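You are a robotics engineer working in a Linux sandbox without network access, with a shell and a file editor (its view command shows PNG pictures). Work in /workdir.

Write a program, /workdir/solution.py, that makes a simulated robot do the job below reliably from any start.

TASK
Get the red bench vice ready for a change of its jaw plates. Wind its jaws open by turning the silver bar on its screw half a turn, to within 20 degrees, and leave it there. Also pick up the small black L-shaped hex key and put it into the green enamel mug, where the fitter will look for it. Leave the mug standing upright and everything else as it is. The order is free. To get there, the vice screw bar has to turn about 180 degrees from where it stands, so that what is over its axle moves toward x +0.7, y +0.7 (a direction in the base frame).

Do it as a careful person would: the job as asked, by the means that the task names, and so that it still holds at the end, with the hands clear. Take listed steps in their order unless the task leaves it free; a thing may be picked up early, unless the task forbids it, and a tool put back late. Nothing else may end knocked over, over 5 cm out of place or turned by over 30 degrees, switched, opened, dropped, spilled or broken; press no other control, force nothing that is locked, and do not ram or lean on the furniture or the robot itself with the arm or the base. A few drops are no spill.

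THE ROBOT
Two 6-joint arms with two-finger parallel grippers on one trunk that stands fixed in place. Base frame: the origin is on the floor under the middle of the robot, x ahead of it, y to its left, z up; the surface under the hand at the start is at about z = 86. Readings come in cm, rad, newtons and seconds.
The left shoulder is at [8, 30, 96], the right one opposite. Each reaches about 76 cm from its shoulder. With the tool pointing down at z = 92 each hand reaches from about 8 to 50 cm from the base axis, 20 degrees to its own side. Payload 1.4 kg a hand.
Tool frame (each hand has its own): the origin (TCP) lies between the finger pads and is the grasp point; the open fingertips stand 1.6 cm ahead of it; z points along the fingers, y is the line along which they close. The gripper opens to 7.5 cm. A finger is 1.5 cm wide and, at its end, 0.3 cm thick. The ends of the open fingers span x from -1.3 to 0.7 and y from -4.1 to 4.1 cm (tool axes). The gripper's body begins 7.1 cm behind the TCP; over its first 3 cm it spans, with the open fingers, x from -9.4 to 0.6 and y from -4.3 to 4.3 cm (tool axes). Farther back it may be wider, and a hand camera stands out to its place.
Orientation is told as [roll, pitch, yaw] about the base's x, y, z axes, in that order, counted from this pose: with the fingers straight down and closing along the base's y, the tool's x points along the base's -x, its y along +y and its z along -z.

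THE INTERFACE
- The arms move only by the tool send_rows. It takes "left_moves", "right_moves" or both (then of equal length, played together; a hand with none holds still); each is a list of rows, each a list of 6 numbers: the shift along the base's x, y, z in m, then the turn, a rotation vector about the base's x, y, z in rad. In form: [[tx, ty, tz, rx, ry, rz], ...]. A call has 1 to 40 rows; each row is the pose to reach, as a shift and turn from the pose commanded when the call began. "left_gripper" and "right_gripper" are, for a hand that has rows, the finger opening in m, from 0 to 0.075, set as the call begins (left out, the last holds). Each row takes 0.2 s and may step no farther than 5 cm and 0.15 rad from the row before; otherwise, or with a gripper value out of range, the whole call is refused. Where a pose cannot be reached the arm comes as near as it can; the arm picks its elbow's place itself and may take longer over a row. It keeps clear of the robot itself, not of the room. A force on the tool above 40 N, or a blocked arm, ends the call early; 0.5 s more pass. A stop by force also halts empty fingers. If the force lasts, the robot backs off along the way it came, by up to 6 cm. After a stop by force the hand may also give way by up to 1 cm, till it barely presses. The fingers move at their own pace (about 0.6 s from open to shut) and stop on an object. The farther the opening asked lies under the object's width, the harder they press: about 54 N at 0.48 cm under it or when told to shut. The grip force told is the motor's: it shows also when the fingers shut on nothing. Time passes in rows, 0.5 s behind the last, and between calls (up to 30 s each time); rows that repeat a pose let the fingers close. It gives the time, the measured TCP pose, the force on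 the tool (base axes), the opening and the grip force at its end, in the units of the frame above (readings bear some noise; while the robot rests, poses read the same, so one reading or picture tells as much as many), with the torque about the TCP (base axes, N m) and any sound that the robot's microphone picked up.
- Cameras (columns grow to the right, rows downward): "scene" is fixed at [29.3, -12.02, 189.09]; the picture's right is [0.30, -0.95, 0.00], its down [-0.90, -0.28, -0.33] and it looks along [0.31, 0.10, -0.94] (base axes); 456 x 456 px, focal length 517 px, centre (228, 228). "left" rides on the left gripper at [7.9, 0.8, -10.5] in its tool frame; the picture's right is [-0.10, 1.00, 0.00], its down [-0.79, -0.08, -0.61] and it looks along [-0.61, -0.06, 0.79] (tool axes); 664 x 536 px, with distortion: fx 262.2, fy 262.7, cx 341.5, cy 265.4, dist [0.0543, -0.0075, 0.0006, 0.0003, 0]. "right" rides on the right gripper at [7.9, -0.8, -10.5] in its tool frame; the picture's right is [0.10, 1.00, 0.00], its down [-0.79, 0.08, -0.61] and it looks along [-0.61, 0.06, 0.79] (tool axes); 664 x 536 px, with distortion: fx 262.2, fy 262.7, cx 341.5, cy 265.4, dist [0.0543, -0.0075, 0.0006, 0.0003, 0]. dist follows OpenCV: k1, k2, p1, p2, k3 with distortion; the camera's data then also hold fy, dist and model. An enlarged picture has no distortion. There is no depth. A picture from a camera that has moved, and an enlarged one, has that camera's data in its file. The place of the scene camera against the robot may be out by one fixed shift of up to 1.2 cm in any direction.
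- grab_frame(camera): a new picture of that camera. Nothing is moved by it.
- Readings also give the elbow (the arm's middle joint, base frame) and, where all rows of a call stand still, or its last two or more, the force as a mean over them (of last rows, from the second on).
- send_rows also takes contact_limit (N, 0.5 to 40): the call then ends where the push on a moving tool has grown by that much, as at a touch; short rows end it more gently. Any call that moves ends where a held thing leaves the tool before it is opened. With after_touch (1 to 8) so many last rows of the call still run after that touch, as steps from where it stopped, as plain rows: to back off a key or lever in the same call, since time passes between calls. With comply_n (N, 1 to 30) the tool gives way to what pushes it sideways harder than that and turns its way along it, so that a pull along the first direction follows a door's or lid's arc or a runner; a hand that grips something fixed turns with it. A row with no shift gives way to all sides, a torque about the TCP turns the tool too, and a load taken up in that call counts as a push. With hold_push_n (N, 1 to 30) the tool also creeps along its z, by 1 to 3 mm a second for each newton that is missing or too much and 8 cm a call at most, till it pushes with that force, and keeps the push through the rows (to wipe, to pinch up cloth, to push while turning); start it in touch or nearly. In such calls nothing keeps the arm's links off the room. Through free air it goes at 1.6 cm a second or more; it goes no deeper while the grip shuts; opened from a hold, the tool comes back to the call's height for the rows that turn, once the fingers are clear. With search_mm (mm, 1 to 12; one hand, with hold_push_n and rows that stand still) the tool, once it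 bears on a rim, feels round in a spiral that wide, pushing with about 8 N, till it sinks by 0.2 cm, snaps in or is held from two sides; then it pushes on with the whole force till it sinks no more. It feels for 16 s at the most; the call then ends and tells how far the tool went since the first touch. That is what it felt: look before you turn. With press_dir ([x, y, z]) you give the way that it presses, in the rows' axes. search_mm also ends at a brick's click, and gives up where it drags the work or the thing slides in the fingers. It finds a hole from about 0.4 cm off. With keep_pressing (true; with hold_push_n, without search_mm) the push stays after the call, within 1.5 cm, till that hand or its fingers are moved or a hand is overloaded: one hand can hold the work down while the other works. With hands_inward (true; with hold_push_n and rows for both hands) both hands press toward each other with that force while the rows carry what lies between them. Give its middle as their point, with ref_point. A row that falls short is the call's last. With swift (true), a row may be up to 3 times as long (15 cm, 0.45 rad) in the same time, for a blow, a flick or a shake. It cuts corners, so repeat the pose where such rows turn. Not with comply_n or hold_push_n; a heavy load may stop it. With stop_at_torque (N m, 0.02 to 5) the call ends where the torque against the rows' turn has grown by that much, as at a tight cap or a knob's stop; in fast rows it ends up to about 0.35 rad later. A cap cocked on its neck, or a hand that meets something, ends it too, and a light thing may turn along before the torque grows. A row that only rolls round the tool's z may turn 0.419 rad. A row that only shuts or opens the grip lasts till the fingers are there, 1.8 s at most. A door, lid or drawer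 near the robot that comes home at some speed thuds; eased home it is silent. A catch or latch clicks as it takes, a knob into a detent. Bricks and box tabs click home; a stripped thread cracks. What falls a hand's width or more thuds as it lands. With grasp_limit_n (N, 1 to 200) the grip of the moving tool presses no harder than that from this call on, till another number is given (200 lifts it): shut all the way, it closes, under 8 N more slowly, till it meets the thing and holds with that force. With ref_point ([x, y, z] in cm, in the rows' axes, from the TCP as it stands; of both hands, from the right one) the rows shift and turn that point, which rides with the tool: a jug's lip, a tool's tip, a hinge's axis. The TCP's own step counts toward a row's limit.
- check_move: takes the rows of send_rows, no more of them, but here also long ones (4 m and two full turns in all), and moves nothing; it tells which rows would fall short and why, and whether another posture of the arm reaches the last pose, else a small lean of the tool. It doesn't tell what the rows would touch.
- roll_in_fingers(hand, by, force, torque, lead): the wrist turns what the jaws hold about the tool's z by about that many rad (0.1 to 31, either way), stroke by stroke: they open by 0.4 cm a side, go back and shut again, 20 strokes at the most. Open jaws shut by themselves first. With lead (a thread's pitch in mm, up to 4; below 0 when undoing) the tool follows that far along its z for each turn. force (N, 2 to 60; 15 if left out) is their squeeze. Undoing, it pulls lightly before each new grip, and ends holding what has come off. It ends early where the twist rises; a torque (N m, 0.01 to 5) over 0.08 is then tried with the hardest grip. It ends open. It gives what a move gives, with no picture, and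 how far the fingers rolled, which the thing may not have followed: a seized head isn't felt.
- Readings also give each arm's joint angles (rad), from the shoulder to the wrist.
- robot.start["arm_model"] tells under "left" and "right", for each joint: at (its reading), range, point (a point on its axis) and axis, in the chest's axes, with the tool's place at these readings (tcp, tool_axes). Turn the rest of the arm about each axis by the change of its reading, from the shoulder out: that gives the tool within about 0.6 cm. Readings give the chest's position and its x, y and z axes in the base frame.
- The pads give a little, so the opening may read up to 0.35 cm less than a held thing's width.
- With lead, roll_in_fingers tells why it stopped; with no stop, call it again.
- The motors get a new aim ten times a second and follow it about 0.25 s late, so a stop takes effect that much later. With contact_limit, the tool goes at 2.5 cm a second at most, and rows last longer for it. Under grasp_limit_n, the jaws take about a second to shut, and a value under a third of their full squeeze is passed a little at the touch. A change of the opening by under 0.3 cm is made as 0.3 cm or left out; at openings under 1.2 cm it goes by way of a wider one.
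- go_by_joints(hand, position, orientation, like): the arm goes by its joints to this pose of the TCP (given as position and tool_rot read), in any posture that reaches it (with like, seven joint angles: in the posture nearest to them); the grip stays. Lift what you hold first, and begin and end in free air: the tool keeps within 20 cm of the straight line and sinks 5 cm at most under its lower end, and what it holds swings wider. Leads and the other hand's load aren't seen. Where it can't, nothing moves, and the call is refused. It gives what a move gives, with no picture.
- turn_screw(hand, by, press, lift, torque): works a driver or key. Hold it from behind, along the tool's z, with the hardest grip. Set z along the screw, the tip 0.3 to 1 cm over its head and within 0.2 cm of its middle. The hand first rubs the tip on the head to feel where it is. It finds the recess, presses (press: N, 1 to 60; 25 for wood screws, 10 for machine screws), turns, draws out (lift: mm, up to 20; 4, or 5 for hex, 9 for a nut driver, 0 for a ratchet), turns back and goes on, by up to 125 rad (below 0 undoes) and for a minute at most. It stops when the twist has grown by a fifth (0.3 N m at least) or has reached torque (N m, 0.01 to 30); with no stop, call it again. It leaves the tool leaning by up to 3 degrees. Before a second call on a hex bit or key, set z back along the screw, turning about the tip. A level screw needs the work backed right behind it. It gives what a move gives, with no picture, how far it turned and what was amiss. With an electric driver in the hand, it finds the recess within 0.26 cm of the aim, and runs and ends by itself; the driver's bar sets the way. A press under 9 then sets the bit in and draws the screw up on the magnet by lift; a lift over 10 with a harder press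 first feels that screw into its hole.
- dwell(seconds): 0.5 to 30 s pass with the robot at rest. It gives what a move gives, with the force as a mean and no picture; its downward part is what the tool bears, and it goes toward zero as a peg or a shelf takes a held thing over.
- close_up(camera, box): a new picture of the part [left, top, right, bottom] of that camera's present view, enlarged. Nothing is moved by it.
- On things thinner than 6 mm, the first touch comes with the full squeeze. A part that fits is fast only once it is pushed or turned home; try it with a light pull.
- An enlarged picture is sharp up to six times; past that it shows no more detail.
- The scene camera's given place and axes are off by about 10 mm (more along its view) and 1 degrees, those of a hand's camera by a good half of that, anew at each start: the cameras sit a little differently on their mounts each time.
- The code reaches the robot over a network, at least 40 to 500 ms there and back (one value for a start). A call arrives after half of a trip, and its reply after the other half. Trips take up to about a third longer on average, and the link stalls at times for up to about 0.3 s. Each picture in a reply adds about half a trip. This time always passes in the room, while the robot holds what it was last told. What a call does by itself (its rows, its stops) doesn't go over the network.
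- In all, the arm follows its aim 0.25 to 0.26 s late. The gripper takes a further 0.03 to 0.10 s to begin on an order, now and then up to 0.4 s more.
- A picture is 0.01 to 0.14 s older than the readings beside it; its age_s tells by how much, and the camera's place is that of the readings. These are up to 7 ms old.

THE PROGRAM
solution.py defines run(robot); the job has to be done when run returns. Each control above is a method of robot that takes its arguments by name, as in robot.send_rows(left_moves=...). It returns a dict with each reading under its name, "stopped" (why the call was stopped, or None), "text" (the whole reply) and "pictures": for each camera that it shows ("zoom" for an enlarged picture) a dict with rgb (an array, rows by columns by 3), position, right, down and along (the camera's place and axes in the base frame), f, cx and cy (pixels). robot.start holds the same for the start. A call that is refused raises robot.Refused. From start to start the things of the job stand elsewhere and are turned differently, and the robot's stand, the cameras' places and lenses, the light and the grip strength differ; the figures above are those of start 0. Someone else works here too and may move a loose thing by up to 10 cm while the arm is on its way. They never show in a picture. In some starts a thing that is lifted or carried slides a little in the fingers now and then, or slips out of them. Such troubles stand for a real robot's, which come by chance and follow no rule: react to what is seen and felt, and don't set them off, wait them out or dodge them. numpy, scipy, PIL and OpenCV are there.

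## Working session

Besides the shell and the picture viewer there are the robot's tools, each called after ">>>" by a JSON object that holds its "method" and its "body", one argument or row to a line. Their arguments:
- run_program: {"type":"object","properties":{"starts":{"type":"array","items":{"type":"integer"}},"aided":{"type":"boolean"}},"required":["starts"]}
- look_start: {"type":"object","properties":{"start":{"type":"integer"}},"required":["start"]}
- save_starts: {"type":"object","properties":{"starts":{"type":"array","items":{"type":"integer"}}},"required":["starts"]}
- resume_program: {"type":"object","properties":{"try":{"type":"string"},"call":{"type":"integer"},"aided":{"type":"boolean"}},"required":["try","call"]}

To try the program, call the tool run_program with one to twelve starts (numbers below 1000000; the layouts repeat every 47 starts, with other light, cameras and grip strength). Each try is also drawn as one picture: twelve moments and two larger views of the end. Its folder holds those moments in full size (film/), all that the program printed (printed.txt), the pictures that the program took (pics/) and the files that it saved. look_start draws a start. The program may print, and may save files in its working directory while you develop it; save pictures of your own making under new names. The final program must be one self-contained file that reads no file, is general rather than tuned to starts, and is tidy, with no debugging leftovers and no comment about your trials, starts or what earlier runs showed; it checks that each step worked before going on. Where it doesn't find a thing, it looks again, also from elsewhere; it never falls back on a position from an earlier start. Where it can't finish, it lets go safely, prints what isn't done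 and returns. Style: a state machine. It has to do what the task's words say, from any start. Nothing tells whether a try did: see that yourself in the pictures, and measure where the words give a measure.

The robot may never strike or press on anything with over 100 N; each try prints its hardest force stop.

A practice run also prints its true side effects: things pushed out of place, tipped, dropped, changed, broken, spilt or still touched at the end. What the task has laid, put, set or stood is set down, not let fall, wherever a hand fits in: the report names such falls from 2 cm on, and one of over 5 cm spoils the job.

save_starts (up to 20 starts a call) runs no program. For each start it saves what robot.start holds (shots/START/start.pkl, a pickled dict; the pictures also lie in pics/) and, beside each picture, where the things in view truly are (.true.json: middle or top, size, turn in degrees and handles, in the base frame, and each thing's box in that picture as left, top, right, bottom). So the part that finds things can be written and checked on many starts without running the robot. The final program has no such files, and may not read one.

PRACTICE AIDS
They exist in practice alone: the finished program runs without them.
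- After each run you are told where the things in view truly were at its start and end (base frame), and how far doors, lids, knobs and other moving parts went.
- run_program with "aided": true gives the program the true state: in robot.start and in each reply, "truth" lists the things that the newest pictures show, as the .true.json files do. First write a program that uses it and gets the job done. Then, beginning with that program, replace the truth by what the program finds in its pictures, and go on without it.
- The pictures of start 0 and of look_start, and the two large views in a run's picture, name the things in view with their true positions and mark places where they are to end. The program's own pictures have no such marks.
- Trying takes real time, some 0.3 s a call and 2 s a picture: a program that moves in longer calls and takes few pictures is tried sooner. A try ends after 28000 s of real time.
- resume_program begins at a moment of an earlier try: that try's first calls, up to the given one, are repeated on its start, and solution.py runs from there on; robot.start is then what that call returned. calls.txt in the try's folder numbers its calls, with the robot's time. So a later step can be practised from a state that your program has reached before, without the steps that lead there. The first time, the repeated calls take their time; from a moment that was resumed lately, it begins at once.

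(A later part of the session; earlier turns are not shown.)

```bash
cd /workdir && cat src/j_job.py
```

```text
# ------------------------------------------------------------------ the job

HALF_TURN, BAR_CLOSE_ENOUGH, BAR_TOLERANCE = np.pi, rad(7), rad(18)
KEY_TRIES, BAR_TRIES, MOST_STEPS = 10, 5, 200


class State(Enum):
    PREPARE = auto()
    SURVEY = auto()
    APPROACH_KEY = auto()
    GRASP_KEY = auto()
    CARRY_KEY = auto()
    INSERT_KEY = auto()
    WATCH_BAR = auto()
    PUSH_BAR = auto()
    RECOVER = auto()
    FINISH = auto()
    DONE = auto()


class Job:
    """The state machine. Each state is a method that checks its work and returns the next state."""

    def __init__(self, robot):
        self.robot = robot
        self.arms = {hand: Arm(robot, hand) for hand in HANDS}
        self.cameras = Cameras(robot, self.arms)
        self.world = World()
        self.registered = False     # whether a hand's camera has tied the scene camera to the arms
        self.arm = None             # the arm at work
        self.way_out = None         # where its tool has to go before it can travel
        self.grasp = None
        self.held = None            # the key in that tool's frame, while it is carried
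        self.stroke = None
        self.bar_start = None
        self.bar_angle = 0.0
        self.key_done = self.bar_done = False
        self.key_tries = self.bar_tries = 0

    def run(self):
        state = State.PREPARE
        for _ in range(MOST_STEPS):
            state = self.step(state)
            if state is State.DONE:
                return
        self.step(State.FINISH)

    def step(self, state):
        try:
            return getattr(self, state.name.lower())()
        except (Trouble, self.robot.Refused) as trouble:
            print("%s: %s" % (state.name, trouble))
            if self.key_open:
                self.key_tries += 1
            else:
                self.bar_tries += 1
            return State.RECOVER

    @property
    def key_open(self):
        return not self.key_done and self.key_tries < KEY_TRIES

    # ---- moving

    def load(self, arm):
        return self.held.apply(KEY_POINTS) if self.held is not None and arm is self.arm else None

    def other(self, arm):
        return self.arms[HANDS[1 - HANDS.index(arm.hand)]]

    def go(self, arm, q, opening=None):
        """Takes the arm to a posture, round the things and the other arm."""
        other = self.other(arm)
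        world = replace(self.world, other_arm=arm_balls(other.hand, other.q, other.opening))
        if np.abs(q - arm.q).max() > 0.03:
            width = max(arm.opening, opening or 0.0)
            arm.sweep(plan_transfer(world, arm.hand, arm.q, q, width, self.load(arm), 4.0 if self.registered else 7.0), opening)
        elif opening is not None:
            arm.grip(opening)

    def park(self, arm, outward=0.0):
        self.go(arm, PARKED + np.eye(6)[0] * (outward if arm.hand == "left" else -outward))

    def travel(self, arm, pose, opening=None):
        """Takes the tool to a pose; the other arm makes way."""
        q, other = arm.joints_for(pose), self.other(arm)
        centres, radii = arm_balls(arm.hand, np.linspace(arm.q, q, 5), arm.opening)
        for outward in (0.0, 0.4, 0.8):
            balls = arm_balls(other.hand, PARKED + np.eye(6)[0] * (outward if other.hand == "left" else -outward), 0.0)
            if (np.linalg.norm(centres[..., None, :] - balls[0], axis=-1) - radii[:, None] - balls[1]).min() > 9:
                break
        if outward > abs(other.q[0]) + 0.1 or np.abs(other.q - PARKED)[1:].max() > 0.1:
            self.park(other, outward)
        self.go(arm, q, opening)

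    def work_with(self, hand):
        self.arm = self.arms[hand]
        return self.arm

    # ---- looking with a hand

    def sight(self, arm, target, least=0.42):
        """Fits the target to the hand's picture and learns from that where the tool truly is."""
        name, read = arm.sighted
        far = min(np.linalg.norm(arm.read.p - read.p) / 25 + angle_between(arm.read, read) / 0.7, 1.0)
        far = far if name == target.name else 1.0
        shift = 0.3 + 0.7 * far if self.registered else 2.0
        prior = Prior(target.pose, Pose(arm.pose.p, np.eye(3)), np.r_[[shift] * 3, [rad(1.2 + 2.3 * far)] * 3])
        view = self.cameras.from_hand(arm)
        middle = (target.points.min(0) + target.points.max(0)) / 2
        half = np.linalg.norm(target.points - middle, axis=1).max() * (1.6 if target.name == "vice" else 1.15)
        density = min(view.focal[0] / np.linalg.norm(middle - view.pose.p) / 1.8, 9.0)
        fit = locate(view, target.shapes, prior, middle, half, density, 3.2 * shift)
        if fit.quality[0] < least:
            raise Trouble("the %s is not where it was seen before" % target.name)
        correction = target.pose @ fit.pose.inverse() if fit.score > 0.35 else ORIGIN
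        arm.correct(correction @ arm.pose)
        arm.sighted = (target.name, arm.read)
        return replace(view, pose=correction @ view.pose)

    def sight_again(self, arm, target):
        if self.cameras.shows(arm, target.points) > 0.75:
            self.sight(arm, target, 0.2)

    def adjust_key(self, view):
        """Corrects the key's place against the things about it, from a hand's picture."""
        key = self.world.key
        middle = key.p + key.R @ KEY_MIDDLE
        prior = Prior(key, Pose(middle, np.eye(3)), np.r_[0.3, 0.3, 0.03, rad([1, 1, 2])])
        fit = locate(view, [KEY], prior, middle, 7, min(view.focal[0] / np.linalg.norm(middle - view.pose.p) / 1.8, 9.0), 0.7)
        if fit.quality[0] > 0.55:
            self.world.key = fit.pose

    def look_at(self, arm, target, goal, opening=None):
        """Sights the target from near the goal and moves the map to suit; returns the view and how far it moved."""
        width = arm.opening if opening is None else opening
        camera = self.cameras.in_tool(arm.hand, width)
        margin = 2.0 if self.registered else 5.5
        pose = plan_view(self.world, target.screen, camera, arm.hand, goal, target.points, width, margin, self.load(arm))
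        self.travel(arm, pose, opening)
        view = self.sight(arm, target)
        by = -arm.shift * (1, 1, 0)
        arm.shift += by
        self.world.shift(by)
        self.cameras.scene_shift += by
        self.registered = True
        return replace(view, pose=view.pose.shifted(by)), np.linalg.norm(by)

    # ---- looking over the bench

    def lookouts(self):
        """Ways to get pictures of the bench, the easiest first; each takes a point and a half width."""
        for outward in (0.0, 0.6):
            for arm in self.arms.values():
                self.park(arm, outward)
            yield self.cameras.from_above
        for (reach, inward), arm in product(((30, 0.5), (40, 0.7), (40, 0.1), (30, 1.1)), self.arms.values()):
            heading = turn(2, -inward if arm.hand == "left" else inward)
            pose = Pose(ARM_AXIS[arm.hand], heading) @ Pose(np.array([reach + 14.0, 0.0, 17.0]), turn(1, rad(125)))
            self.travel(arm, pose)
            view = self.cameras.from_hand(arm)
            yield lambda point=None, half=None: view
            self.park(arm)

    def map_bench(self, look):
        """Finds the vice, the mug and what else stands there; False unless both are found."""
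        world, view = self.world, look()
        if world.vice is None:
            fit = find_vice(view)
            if fit is None:
                return False
            close = look(fit.pose.p + 8 * fit.pose.R[:, 0], 17)
            world.vice = scan(close, [VICE, BAR, HUB], [fit.pose], 12, 6, 1.0, 1)[0].pose
        fit = find_mug(bench_top(view, world, mug=False))
        if fit is None:
            return False
        close = look(fit.pose.p + 5 * UP, 11)
        world.mug = scan(close, [MUG_BODY, MUG_RIM], [fit.pose], 7, 8, 1.0, 1)[0].pose.p
        world.handle = find_handle(close, world.mug)
        self.key_done = self.held is None and key_in_mug(close, world.mug) > 0.55
        view = bench_top(view, world)
        fit = find_disc(view, world)
        world.disc = None if fit is None else fit.pose.p
        world.clutter = find_clutter(view, world)
        return True

    def map_key(self, look):
        """Searches the bench for the key, starting at the disc; False unless it is found."""
        world, fits = self.world, []
        spots = [(spot, 19) for spot in world.vice.apply(np.stack(grid([18, 42], [-19, 5, -43], [-BAR_HEIGHT]), -1))]
        if world.disc is not None:
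            spots = [(world.disc, 10), (world.disc, 20)] + spots
            disc = best_of(scan(look(world.disc, 10), [DISC], [Pose(world.disc, np.eye(3))], 4, 9, 0.8, 1), 0.5)
            world.disc = world.disc if disc is None else disc.pose.p
        for spot, half in spots:
            fit = find_key(bench_top(look(spot, half), world), world, spot, half - 5)
            if fit is not None and fit.score > 0.33 and half > 10:
                middle = fit.pose.p + fit.pose.R @ KEY_MIDDLE
                fit = find_key(bench_top(look(middle, 9), world), world, middle, 2)
            fits += [fit] if fit is not None else []
            if best_of(fits, 0.68) is not None:
                break
        fit = best_of(fits, 0.52)
        world.key = fit and fit.pose
        return fit is not None

    # ---- the key in the hand

    def check_hold(self):
        if self.arm.opening < 0.15:
            self.held = None
            raise Trouble("the key is not in the fingers")

    def measure_hold(self):
        """Sees how the key lies in the fingers, where they don't hide it; returns by how far its ends moved."""
        arm, before = self.arm, self.held.apply(KEY_POINTS)
        view = replace(self.cameras.in_tool(arm.hand, arm.opening), rgb=self.cameras.picture(arm))
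        self.check_hold()
        prior = Prior(self.held, self.grasp.pinch, np.r_[0.6, 0.08, 0.3, rad([15, 18, 2])])
        fit = locate(view, [KEY], prior, before.mean(0), 8, 8, 0.4, 400)
        if fit.quality[0] > 0.55 and fit.share[0] > 0.55:
            self.held = fit.pose
        return np.linalg.norm(self.held.apply(KEY_POINTS) - before, axis=1).max()

    def placing(self):
        placing = plan_placing(self.world, self.arm.hand, self.held)
        if placing is None:
            self.put_back()
            raise Trouble("the key lay badly in the fingers for the mug")
        return placing

    def put_back(self):
        """Lays the key down where it was taken from."""
        arm, goal = self.arm, self.grasp.tool
        goal = goal.shifted(UP * max(0.5 - self.world.support_distance((goal @ self.held).apply(KEY_POINTS)).min(), 0.2))
        self.way_out = goal.shifted(self.grasp.away)
        self.travel(arm, self.way_out)
        arm.slide(goal, 0.7)
        arm.grip(GRIP_OPENING)
        self.held = None

    # ---- the states

    def prepare(self):
        for arm in self.arms.values():
            arm.slide(arm.pose.shifted(UP * max(99 - arm.pose.p[2], 0)), 3.0)
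            for heading in (0.0, -0.4, 0.4):
                self.go(arm, LOOKING_AHEAD + np.eye(6)[0] * heading, 7.5)
                if self.cameras.calibrate(arm):
                    break
            self.park(arm)
        return State.SURVEY

    def survey(self):
        for look in self.lookouts():
            if self.map_bench(look):
                if self.key_done:
                    return State.WATCH_BAR
                if self.held is not None:
                    return State.CARRY_KEY
                if self.map_key(look):
                    return State.APPROACH_KEY
        self.key_tries += KEY_TRIES // 2
        raise Trouble("the vice, the mug or the key is nowhere to be seen")

    def approach_key(self):
        self.grasp = plan_pick(self.world)
        if self.grasp is None:
            raise Trouble("the key is out of reach")
        arm, registered = self.work_with(self.grasp.hand), self.registered
        view, moved = self.look_at(arm, key_target(self.world), self.grasp.tool.shifted(self.grasp.away), self.grasp.opening)
        self.adjust_key(view)
        if moved > 1.5 or not registered:
            return State.APPROACH_KEY
        self.grasp = plan_pick(self.world, [arm.hand])
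        return State.APPROACH_KEY if self.grasp is None else State.GRASP_KEY

    def grasp_key(self):
        arm, grasp, target = self.arm, self.grasp, key_target(self.world)
        self.travel(arm, grasp.tool.shifted(grasp.away), grasp.opening)
        self.way_out = grasp.tool.shifted(grasp.away)
        for part in (0.6, 0.25):
            self.sight_again(arm, target)
            arm.slide(grasp.tool.shifted(part * grasp.away), 0.7)
        self.sight_again(arm, target)
        if grasp.bite < 0.5:
            arm.touch_down(grasp.tool)
        else:
            arm.reach(grasp.tool, 0.3, 0.5)
        arm.grip(0.0)
        self.held = grasp.held
        self.check_hold()
        arm.slide(grasp.tool.shifted(2.5 * UP), 0.8)
        arm.slide(self.way_out.shifted(1.5 * UP))
        self.way_out = None
        self.measure_hold()
        return State.CARRY_KEY

    def carry_key(self):
        _, moved = self.look_at(self.arm, mug_target(self.world), self.placing().above)
        return State.CARRY_KEY if max(moved, self.measure_hold()) > 2.0 else State.INSERT_KEY

    def insert_key(self):
        arm, placing = self.arm, self.placing()
        self.travel(arm, placing.above)
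        self.way_out = placing.above
        self.sight_again(arm, mug_target(self.world))
        arm.reach(placing.above, 0.3)
        if self.measure_hold() > 1.0:
            return State.INSERT_KEY
        arm.reach(placing.tool, 0.6, 1.0)
        arm.grip(RELEASE_OPENING)
        self.held = None
        arm.slide(placing.above)
        self.way_out = None
        return State.SURVEY

    def watch_bar(self):
        if self.stroke is None:
            self.stroke = plan_stroke(self.world, self.bar_angle, self.bar_angle + HALF_TURN)
        arm, stroke, registered = self.work_with(self.stroke.hand), self.stroke, self.registered
        goal = pushing_poses(self.world.vice, stroke.R, stroke.first, PUSH_GAP, STAND_OFF)
        view, moved = self.look_at(arm, vice_target(self.world), goal, 0.0)
        self.bar_angle = find_bar(view, self.world.vice, self.bar_angle)
        if self.bar_start is None:
            self.bar_start = self.bar_angle
        rest = self.bar_start + HALF_TURN - self.bar_angle
        self.bar_done = abs(rest) < BAR_TOLERANCE
        if rest < BAR_CLOSE_ENOUGH:
            return State.FINISH
        self.stroke = plan_stroke(self.world, self.bar_angle, self.bar_start + HALF_TURN, arm.hand)
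        return State.PUSH_BAR if self.stroke.hand == arm.hand and registered and moved < 2 else State.WATCH_BAR

    def push_bar(self):
        arm, stroke, vice = self.arm, self.stroke, self.world.vice
        outside = pushing_poses(vice, stroke.R, stroke.first, PUSH_GAP, STAND_OFF)
        self.travel(arm, outside, 0.0)
        self.sight_again(arm, vice_target(self.world))
        arm.reach(outside, 0.3)
        angles = np.arange(stroke.first - rad(20), stroke.last + rad(45), rad(1))
        arc = pushing_poses(vice, stroke.R, angles)
        self.way_out, self.bar_done = outside, False
        arm.reach(pushing_poses(vice, stroke.R, stroke.first, PUSH_GAP), 0.3)
        aim = reached = stroke.first
        try:
            for _ in range(5):
                way = np.linspace(aim, min(aim + stroke.last - reached, angles[-1]), int((stroke.last - reached) / rad(6)) + 2)
                poses, aim = pushing_poses(vice, stroke.R, way), way[-1]
                arm.follow([poses[i] for i in range(len(way))], pressing=True)
                reached = angles[np.linalg.norm(arc.p - arm.pose.p, axis=1).argmin()]
                if reached > stroke.last - rad(2):
                    break
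        finally:
            reached = angles[np.linalg.norm(arc.p - arm.pose.p, axis=1).argmin()]
            self.bar_angle += reached - stroke.first
            self.way_out = pushing_poses(vice, stroke.R, reached, PUSH_GAP, STAND_OFF)
            self.stroke = replace(stroke, first=reached)
        arm.slide(pushing_poses(vice, stroke.R, reached, 1.0))
        arm.slide(self.way_out)
        self.way_out = None
        if reached < stroke.first + (stroke.last - stroke.first) / 3:
            raise Trouble("the bar did not follow the fingers")
        return State.WATCH_BAR

    def recover(self):
        way_out, self.way_out = self.way_out, None
        if way_out is not None:
            self.arm.slide(way_out)
        if self.held is not None:
            self.check_hold()
        if self.key_open:
            return State.SURVEY
        if self.bar_tries >= BAR_TRIES or self.world.vice is None:
            return State.FINISH
        if self.held is not None:
            self.put_back()
            return State.RECOVER
        return State.WATCH_BAR

    def finish(self):
        try:
            for arm in self.arms.values():
                self.park(arm)
        except (Trouble, self.robot.Refused) as trouble:
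            print("The arms are not parked: %s." % trouble)
        if not self.key_done:
            print("Not done: the hex key is not in the mug.")
        if not self.bar_done:
            print("Not done: the bar is not seen at half a turn.")
        if self.key_done and self.bar_done:
            print("Done: the key is in the mug and the bar has turned %.0f degrees." % np.degrees(self.bar_angle - self.bar_start))
        return State.DONE


def run(robot):
    Job(robot).run()
```

```bash
cd /workdir && cat src/f_vision.py src/g_shapes.py
```

```text
# ------------------------------------------------------------------ fitting outlines to pictures

DIRECTIONS = 24


@dataclass
class View:
    """A picture, its camera (axes: right, down, along) and where it shows the room rather than the robot."""
    rgb: np.ndarray
    pose: Pose
    focal: np.ndarray
    centre: np.ndarray
    seen: np.ndarray
    distortion: tuple = (0.0, 0.0)

    @classmethod
    def of(cls, picture):
        axes = np.stack([picture[name] for name in ("right", "down", "along")], -1).astype(float)
        rgb = np.asarray(picture["rgb"], np.float32)
        return cls(rgb, Pose(np.array(picture["position"], float), Rotation.from_matrix(axes).as_matrix()),
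                   np.array([picture["f"], picture.get("fy", picture["f"])], float),
                   np.array([picture["cx"], picture["cy"]], float) - 0.5,
                   np.ones(rgb.shape[:2], np.uint8), tuple(picture.get("dist", (0.0, 0.0))[:2]))

    @property
    def size(self):
        return np.array(self.seen.shape[::-1])

    def project(self, points):
        local = self.pose.local(points)
        xy = local[..., :2] / np.maximum(local[..., 2:], 0.5)
        r2 = np.minimum((xy ** 2).sum(-1, keepdims=True), 4)
        return xy * (1 + self.distortion[0] * r2 + self.distortion[1] * r2 ** 2) * self.focal + self.centre

    def ray(self, pixels):
        xy = (pixels - self.centre) / self.focal
        return np.concatenate([xy, np.ones_like(xy[..., :1])], -1) @ self.pose.R.T

    def at_level(self, pixels, z):
        ray = self.ray(np.asarray(pixels, float))
        return self.pose.p + ray * (z - self.pose.p[2]) / ray[..., 2:]

    def shows(self, pixels):
        x, y = np.moveaxis(np.clip(np.round(pixels), -1, self.size).astype(int) + 1, -1, 0)
        return np.pad(self.seen, 1)[y, x] > 0

    def mask(self, points):
        """The pixels within the convex hull of the points."""
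        hull = cv2.convexHull(np.clip(self.project(points), -5000, 5000).astype(np.int32))
        return cv2.fillConvexPoly(np.zeros_like(self.seen), hull, 1) > 0

    def hide(self, points):
        self.seen[self.mask(points)] = 0

    def aimed(self, point, half, density, level=False):
        """The part within half cm of the point, at density px/cm, as seen straight at it or straight down."""
        along = -UP if level else unit(point - self.pose.p)
        right = unit(np.cross(self.pose.R[:, 1], along))
        pose = Pose(self.pose.p, np.stack([right, np.cross(along, right), along], -1))
        local, side = pose.local(point), int(2 * half * density)
        view = View(None, pose, np.full(2, density * local[2]), side / 2 - density * local[:2], None)
        pixels = np.stack(np.meshgrid(np.arange(side), np.arange(side)), -1)
        source = self.project(pose.p + 50 * view.ray(pixels)).astype(np.float32)
        shrink = np.linalg.norm(source[side // 2, side // 2 + 1] - source[side // 2, side // 2])
        rgb = cv2.GaussianBlur(self.rgb, (0, 0), 0.4 * shrink) if shrink > 1.3 else self.rgb
        view.rgb = cv2.remap(rgb, source, None, cv2.INTER_LINEAR, borderMode=cv2.BORDER_REPLICATE)
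        view.seen = cv2.remap(self.seen, source, None, cv2.INTER_NEAREST)
        return view


def redness(rgb):
    return np.clip(((rgb[..., 0] - rgb[..., 1:].max(-1)) / (rgb[..., 0] + 12) - 0.2) / 0.35, 0, 1)


def greenness(rgb):
    return np.clip(((rgb[..., 1] - rgb[..., ::2].max(-1)) / (rgb[..., 1] + 12) - 0.04) / 0.25, 0, 1)


def gradients(view, cue, blur):
    """Gradients (x + iy, by channel) that point out of a thing with this cue, in units of a faint edge."""
    if cue == "any":
        image, faint = np.log(view.rgb + 12), 0.14
    elif cue == "dark":
        image, faint = np.log(view.rgb.mean(-1) + 12), 0.1
    else:
        image, faint = -(redness if cue == "red" else greenness)(view.rgb), 0.2
    image = cv2.GaussianBlur(image, (0, 0), blur).reshape(*view.seen.shape, -1)
    dy, dx = np.gradient(image, axis=(0, 1))
    return ((dx + 1j * dy) * (2.5 * np.hypot(blur, 0.8) / faint) * view.seen[..., None]).astype(np.complex64)


def agreement(gradient, normal, cue):
    """How well gradients fit an edge with the given normal (x + iy): near 1 for a clear edge, 0 by chance."""
    along = gradient * np.conj(normal)
    power = (np.abs(gradient) ** 2).mean(-1)
    twice = (along ** 2).real.mean(-1) / (power + 1)
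    signed = {"any": 0.0, "dark": 0.3}.get(cue, 0.5)
    return (1 - signed) * twice + signed * along.real.mean(-1) / np.sqrt(power + 1)


@dataclass
class Shape:
    """What shows of a thing: the outline of some convex solids, and some closed curves."""
    cue: str
    solids: list
    curves: list = ()
    covers: list = ()       # solids that only hide a part of the outline
    cores: list = ()        # the axes of thin dark rods, as pairs of points
    gaps: list = ()         # where those rods must not go on
    weight: float = 1.0

    @property
    def first_part(self):
        return [*self.solids, *self.curves][0]

    def placed(self, pose):
        return replace(self, **{name: [pose.apply(points) for points in getattr(self, name)]
                                for name in ("solids", "curves", "covers", "cores", "gaps")})

    def edges(self, view, pose, spacing):
        """Points on the edges, in the thing's frame, and the outward normals there in the picture."""
        covered = np.zeros(view.seen.shape, np.uint8)
        loops = []
        for solid in [*self.solids, *self.covers]:
            pixels = view.project(pose.apply(solid))
            hull = cv2.convexHull(pixels.astype(np.float32), returnPoints=False)[:, 0]
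            cv2.fillConvexPoly(covered, (np.clip(pixels[hull], -2000, 2000) * 8).astype(np.int32), 1, shift=3)
            loops.append((solid[hull], pixels[hull], True))
        loops[len(self.solids):] = [(curve, view.project(pose.apply(curve)), False) for curve in self.curves]
        points, normals = [], []
        for corners, pixels, outline in loops:
            step = (np.roll(pixels, -1, 0) - pixels) @ (1, 1j)
            reached = np.r_[0, np.cumsum(np.abs(step))]
            marks = np.arange(spacing / 2, min(reached[-1], 600 * spacing), spacing)
            i = np.searchsorted(reached, marks) - 1
            part = ((marks - reached[i]) / np.abs(step[i]))[:, None]
            point, normal = corners[i] * (1 - part) + np.roll(corners, -1, 0)[i] * part, -1j * step[i] / np.abs(step[i])
            outside = view.project(pose.apply(point)) + 1.8 * np.stack([normal.real, normal.imag], -1)
            keep = ~(replace(view, seen=covered).shows(outside) & outline)
            points.append(point[keep])
            normals.append(normal[keep])
        return np.vstack(points), np.concatenate(normals)


@dataclass
class Fit:
    pose: Pose
    quality: np.ndarray     # for each shape: how clearly the edges in view show
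    share: np.ndarray       # for each shape: how much of it is in view
    score: float


def search(view, shapes, poses, reach, count, spacing=4.0):
    """Shifts each of the poses by up to reach px across the view; returns the best few distinct results."""
    normals = np.exp(2j * np.pi * np.arange(DIRECTIONS) / DIRECTIONS)
    margin, window, maps = reach + 30, 2 * reach + 1, {}
    for cue in {shape.cue for shape in shapes}:
        gradient = gradients(view, cue, 0.9)
        maps[cue] = [np.pad(agreement(gradient, n, cue).astype(np.float32), 2 * margin) for n in normals]
    found = []
    for pose in poses:
        total = np.zeros((window, window), np.float32)
        for shape in shapes:
            points, normal = shape.edges(view, pose, spacing)
            pixels = np.clip(np.round(view.project(pose.apply(points))), -margin, view.size + margin - 1).astype(int)
            part = np.zeros_like(total)
            for (x, y), i in zip(pixels + 2 * margin - reach, np.round(np.angle(normal) / (2 * np.pi) * DIRECTIONS)):
                part += maps[shape.cue][int(i)][y:y + window, x:x + window]
            total += part * shape.weight / max(len(points), 1)
        middle = pose.apply(points).mean(0) if len(points) else pose.p
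        for _ in range(3):
            _, value, _, (x, y) = cv2.minMaxLoc(total)
            shift = view.pose.R[:, :2] @ (np.array([x, y]) - reach) * view.pose.local(middle)[2] / view.focal[0]
            found.append((value, pose.shifted(shift), view.project(pose.apply(shapes[0].first_part[[0, -1]]) + shift)))
            cv2.circle(total, (x, y), 4, -1.0, -1)
    best = []
    for value, pose, marks in sorted(found, key=lambda item: -item[0]):
        if len(best) < count and all(np.abs(marks - other).max() > 3 for _, other in best):
            best.append((pose, marks))
    return [pose for pose, _ in best]


@dataclass
class Prior:
    """An expected pose, and how far the thing may be shifted along and turned about the axes of a frame."""
    pose: Pose
    frame: Pose
    spread: np.ndarray

    def offset(self, pose):
        R = pose.R @ self.pose.R.T
        shift = pose.p + R @ (self.frame.p - self.pose.p) - self.frame.p
        return np.r_[shift @ self.frame.R, spin_of(R) @ self.frame.R]

    def moved(self, offset):
        R = spin(self.frame.R @ offset[3:])
        return Pose(self.frame.p + self.frame.R @ offset[:3] + R @ (self.pose.p - self.frame.p), R @ self.pose.R)

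    def samples(self, count):
        draws = np.random.default_rng(0).uniform(-1.6, 1.6, (count, 6)) * self.spread
        return [self.pose] + [self.moved(draw) for draw in draws]


def edge_profiles(view, gradient, shape, pose, offsets):
    """The shape's edge points that are in view, their normals, and the gradients along those normals."""
    points, normal = shape.edges(view, pose, 3.0)
    pixels = view.project(pose.apply(points))
    shown = view.shows(pixels)
    points, normal = points[shown], normal[shown, None]
    at = (pixels[shown] @ (1, 1j))[:, None] + normal * offsets
    profile = np.stack([ndimage.map_coordinates(channel, [at.imag, at.real], order=1)
                        for channel in np.moveaxis(gradient, -1, 0)], -1)
    return points, normal, profile, shown.mean() if len(shown) else 0.0


def thinness(view, core, hidden):
    """How clearly a thin rod stands out from like-coloured ground on both its sides, up to 1."""
    points = np.linspace(*core, 24)
    across = unit(np.cross(core[1] - core[0], points - view.pose.p))
    pixels = view.project(points + across * np.r_[-0.48, 0.48, np.linspace(-0.27, 0.27, 7)][:, None, None])
    rgb = ndimage.uniform_filter1d(cv2.remap(view.rgb, pixels.astype(np.float32), None, cv2.INTER_LINEAR), 4, axis=1)
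    light = np.log(rgb.mean(-1) + 12)
    contrast = np.maximum(light[:2].min(0) - light[2:].min(0), light[2:].max(0) - light[:2].max(0))
    unlike = np.ptp(np.log((rgb[0] + 12) / (rgb[1] + 12)), axis=-1)
    clear = np.clip((contrast - 0.06) / 0.22, -0.3, 1) - np.clip(3 * unlike - 0.6, 0, 1)
    return np.where(view.shows(pixels).all(0), clear, hidden).mean()


def refine(view, shapes, prior, pose):
    """Draws the shapes' edges onto the nearest edges in the view."""
    gradient = {cue: gradients(view, cue, 0.8) for cue in {shape.cue for shape in shapes}}
    offset = prior.offset(pose)
    for reach in (5, 4, 3, 2.5, 2, 1.5, 1.5):
        offsets = np.arange(-reach - 1, reach + 1.1, 0.5)
        poses = [prior.moved(offset + 1e-4 * row) for row in np.vstack([np.eye(6), np.zeros(6)])]
        A, b = np.diag(prior.spread ** -2.0), -offset / prior.spread ** 2
        for shape in shapes:
            points, normal, profile, _ = edge_profiles(view, gradient[shape.cue], shape, poses[-1], offsets)
            if len(points) == 0:
                continue
            slope = (profile * np.conj(normal[..., None])).real
            slope = np.linalg.norm(slope, axis=-1) if shape.cue == "any" else slope[..., 0]
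            clear = np.maximum(agreement(profile, normal[..., None], shape.cue), 0)
            peak = (slope[:, 1:-1] >= slope[:, :-2]) & (slope[:, 1:-1] > slope[:, 2:])
            merit = (clear * np.abs(slope) ** 0.3 * np.exp(-(offsets / reach) ** 2))[:, 1:-1] * peak
            rows, i = np.arange(len(points)), merit.argmax(1) + 1
            before, top, after = slope[rows, i - 1], slope[rows, i], slope[rows, i + 1]
            miss = offsets[i] + np.clip(0.25 * (after - before) / np.maximum(2 * top - before - after, 1e-6), -0.3, 0.3)
            weight = clear[rows, i] * peak[rows, i - 1] / (1 + (2 * miss / reach) ** 2) * shape.weight * 25 / max(len(points), 40)
            pixels = np.array([view.project(p.apply(points)) @ (1, 1j) for p in poses])
            J = ((pixels[:-1] - pixels[-1]) * np.conj(normal[:, 0])).real / 1e-4
            A += (J * weight) @ J.T
            b += J @ (weight * miss)
        offset = offset + np.linalg.solve(A, b)
    pose = prior.moved(offset)
    quality, share = np.zeros((2, len(shapes)))
    for i, shape in enumerate(shapes):
        _, normal, profile, share[i] = edge_profiles(view, gradient[shape.cue], shape, pose, np.array([-3, 3, -0.8, 0, 0.8]))
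        if share[i]:
            slope = np.linalg.norm((profile * np.conj(normal[..., None])).real, axis=-1) + 1e-3
            sharp = np.clip(1.4 * (1 - slope[:, :2].min(1) / slope[:, 2:].max(1)), 0, 1)
            quality[i] = (agreement(profile[:, 2:], normal[..., None], shape.cue).max(1) * sharp).mean()
        if shape.cores:
            quality[i] = (quality[i] + np.mean([thinness(view, pose.apply(core), 0.4) for core in shape.cores])) / 2
            quality[i] -= 0.4 * max([thinness(view, pose.apply(gap), 0.0) - 0.3 for gap in shape.gaps] + [0.0])
    score = np.average(quality * np.sqrt(share), weights=[shape.weight for shape in shapes])
    return Fit(pose, quality, share, score - 0.006 * np.sum((offset / prior.spread) ** 2))


def locate(view, shapes, prior, middle, half, density, reach, guesses=50):
    """Finds the shapes, which lie within half cm of the middle, up to reach cm from where they are expected."""
    along, poses = unit(middle - view.pose.p), []
    for pose in prior.samples(guesses):
        shift = pose.p + pose.R @ prior.pose.local(middle) - middle
        poses.append(pose.shifted(along * (shift @ along) - shift))
    starts = search(view.aimed(middle, half + reach, density), shapes, poses, int(reach * density), 6)
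    fine = view.aimed(middle, half + reach, 1.8 * density)
    return max((refine(fine, shapes, prior, start) for start in starts), key=lambda fit: fit.score)


def standing(view, pose, like):
    """The pose moved along the line of sight to the height of another, and tilted like it."""
    p = view.pose.p + (pose.p - view.pose.p) * (like.p[2] - view.pose.p[2]) / (pose.p[2] - view.pose.p[2])
    return Pose(p, turn(2, pose.yaw - like.yaw) @ like.R)


def scan(view, shapes, poses, half, density, reach, count=6):
    """Finds shapes that stand like one of the poses, up to reach cm from it, the best fit first."""
    middle = np.mean([pose.apply(shapes[0].first_part).mean(0) for pose in poses], 0)
    starts = search(view.aimed(middle, half + reach, density, True), shapes, poses, int(reach * density), count)
    fits = []
    for start in starts:
        fine = view.aimed(start.p, 2 * half, 1.5 * density, True)
        fit = refine(fine, shapes, Prior(start, Pose(start.p, np.eye(3)), np.r_[2, 2, 1.5, rad([1, 1, 10])]), start)
        fits.append(replace(fit, pose=standing(view, fit.pose, start)))
    return sorted(fits, key=lambda fit: -fit.score)


# ------------------------------------------------------------------ what the things look like


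def ring(centre, axis, radius, count=24):
    axis = unit(np.array(axis, float))
    first = unit(np.cross(axis, (0.3, 0.5, 0.81)))
    angles = np.arange(count)[:, None] * 2 * np.pi / count
    return np.array(centre) + radius * (np.cos(angles) * first + np.sin(angles) * np.cross(axis, first))


def rod(start, end, radius, count=12):
    axis = np.subtract(end, start)
    return np.vstack([ring(start, axis, radius, count), ring(end, axis, radius, count)])


def slab(profile, half_width, chamfer=0.25):
    """A solid with the (x, z) profile between y = -half_width and +half_width, its edges broken."""
    profile = np.array(profile, float)
    inner = profile + chamfer * np.sign(profile.mean(0) - profile)
    return np.array([(x, side * y, z) for side in (-1, 1)
                     for outline, y in ((profile, half_width - chamfer), (inner, half_width)) for x, z in outline])


VICE = Shape("red", [
    np.vstack([ring((x, y, z), UP, 1.4, 16) for x in (8.0, 17.7) for y in (-7.0, 7.0) for z in (-4.6, -3.9)]),
    slab([(1.9, -2.3), (1.9, 1.8), (3.9, 7.4), (7.0, 7.4), (7.0, -1.8), (3.0, -1.8)], 3.6),
    slab([(5.1, 4.9), (5.1, 7.4), (10.1, 7.4), (10.1, 4.9)], 6.9),
    slab([(7.5, -3.5), (7.5, 7.4), (10.6, 7.4), (13.2, 2.4), (13.2, -3.5)], 3.7),
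    slab([(7.5, -3.5), (7.5, 0.5), (18.9, 0.5), (18.9, -3.5)], 4.0),
])
HUB = Shape("any", [rod((-1.3, 0, 0), (1.5, 0, 0), HUB_RADIUS, 20)], weight=0.3)
BAR = Shape("any", [solid for end in bar_direction([0, np.pi]) for solid in (
    rod(end * HUB_RADIUS, end * 7.3, BAR_RADIUS),
    np.vstack([rod(end * 7.2, end * 7.8, 0.66), ring(end * BAR_HALF, end, 0.2, 6)]))], weight=0.7)

KEY_LINE = np.array([(-KEY_LONG, 0, 0), (-KEY_BEND, 0, 0), (-0.4, 0.11, 0), (-0.11, 0.4, 0), (0, KEY_BEND, 0), (0, KEY_SHORT, 0)])
KEY = Shape("dark", [rod(a, b, KEY_RADIUS, 8) for a, b in zip(KEY_LINE, KEY_LINE[1:])],
            cores=[KEY_LINE[:2], KEY_LINE[-2:]],
            gaps=[end + np.outer((0.6, 2.0), way) for end, way in ((KEY_LINE[0], (-1, 0, 0)), (KEY_LINE[-1], (0, 1, 0)))])
KEY_PIECE = Shape("dark", [rod((-2, 0, 0), (2, 0, 0), KEY_RADIUS, 8)], cores=[np.array([(-2.0, 0, 0), (2.0, 0, 0)])])
DISC = Shape("any", [rod((0, 0, -DISC_HEIGHT), (0, 0, -0.1), DISC_RADIUS, 32)], [ring((0, 0, 0), UP, DISC_RADIUS - 0.1, 32)])
MUG_BODY = Shape("green", [np.vstack([ring((0, 0, z), UP, r, 32) for z, r in ((0, 3.7), (0.6, 4.25), (7.7, 4.25))])],
                 covers=[ring((0, 0, MUG_HEIGHT), UP, MUG_OUTER + 0.4)], weight=0.6)
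MUG_RIM = Shape("any", [], [ring((0, 0, MUG_HEIGHT - 0.1), UP, r, 32) for r in (MUG_INNER, MUG_OUTER)])

MUG_EAR = rod((4.4, 0, 4.4), (7.5, 0, 4.4), 2.6)

# Along a finger: z, and how far its inner and outer face stand off from the half opening.
FINGER_PROFILE = [(1.5, 0.0, 0.32), (-0.4, 0.05, 0.52), (-4.25, 0.35, 2.0), (-6.0, 0.4, 2.75)]
GRIPPER_BODY = np.array(list(product((0.8, -9.4), (-7.0, 0.0, 7.0), (-5.7, -9.0, -12.0))))


def finger_shape(opening, margin=0.0):
    return Shape("any", [np.array([(x, side * (opening / 2 + y), z + margin) for z, inner, outer in pair
                                   for y in (inner - margin, outer + margin)
                                   for x in (TIP_HALF, -TIP_HALF - FINGER_SLANT * (1.5 - z))])
                         for side in (-1, 1) for pair in zip(FINGER_PROFILE, FINGER_PROFILE[1:])])
```

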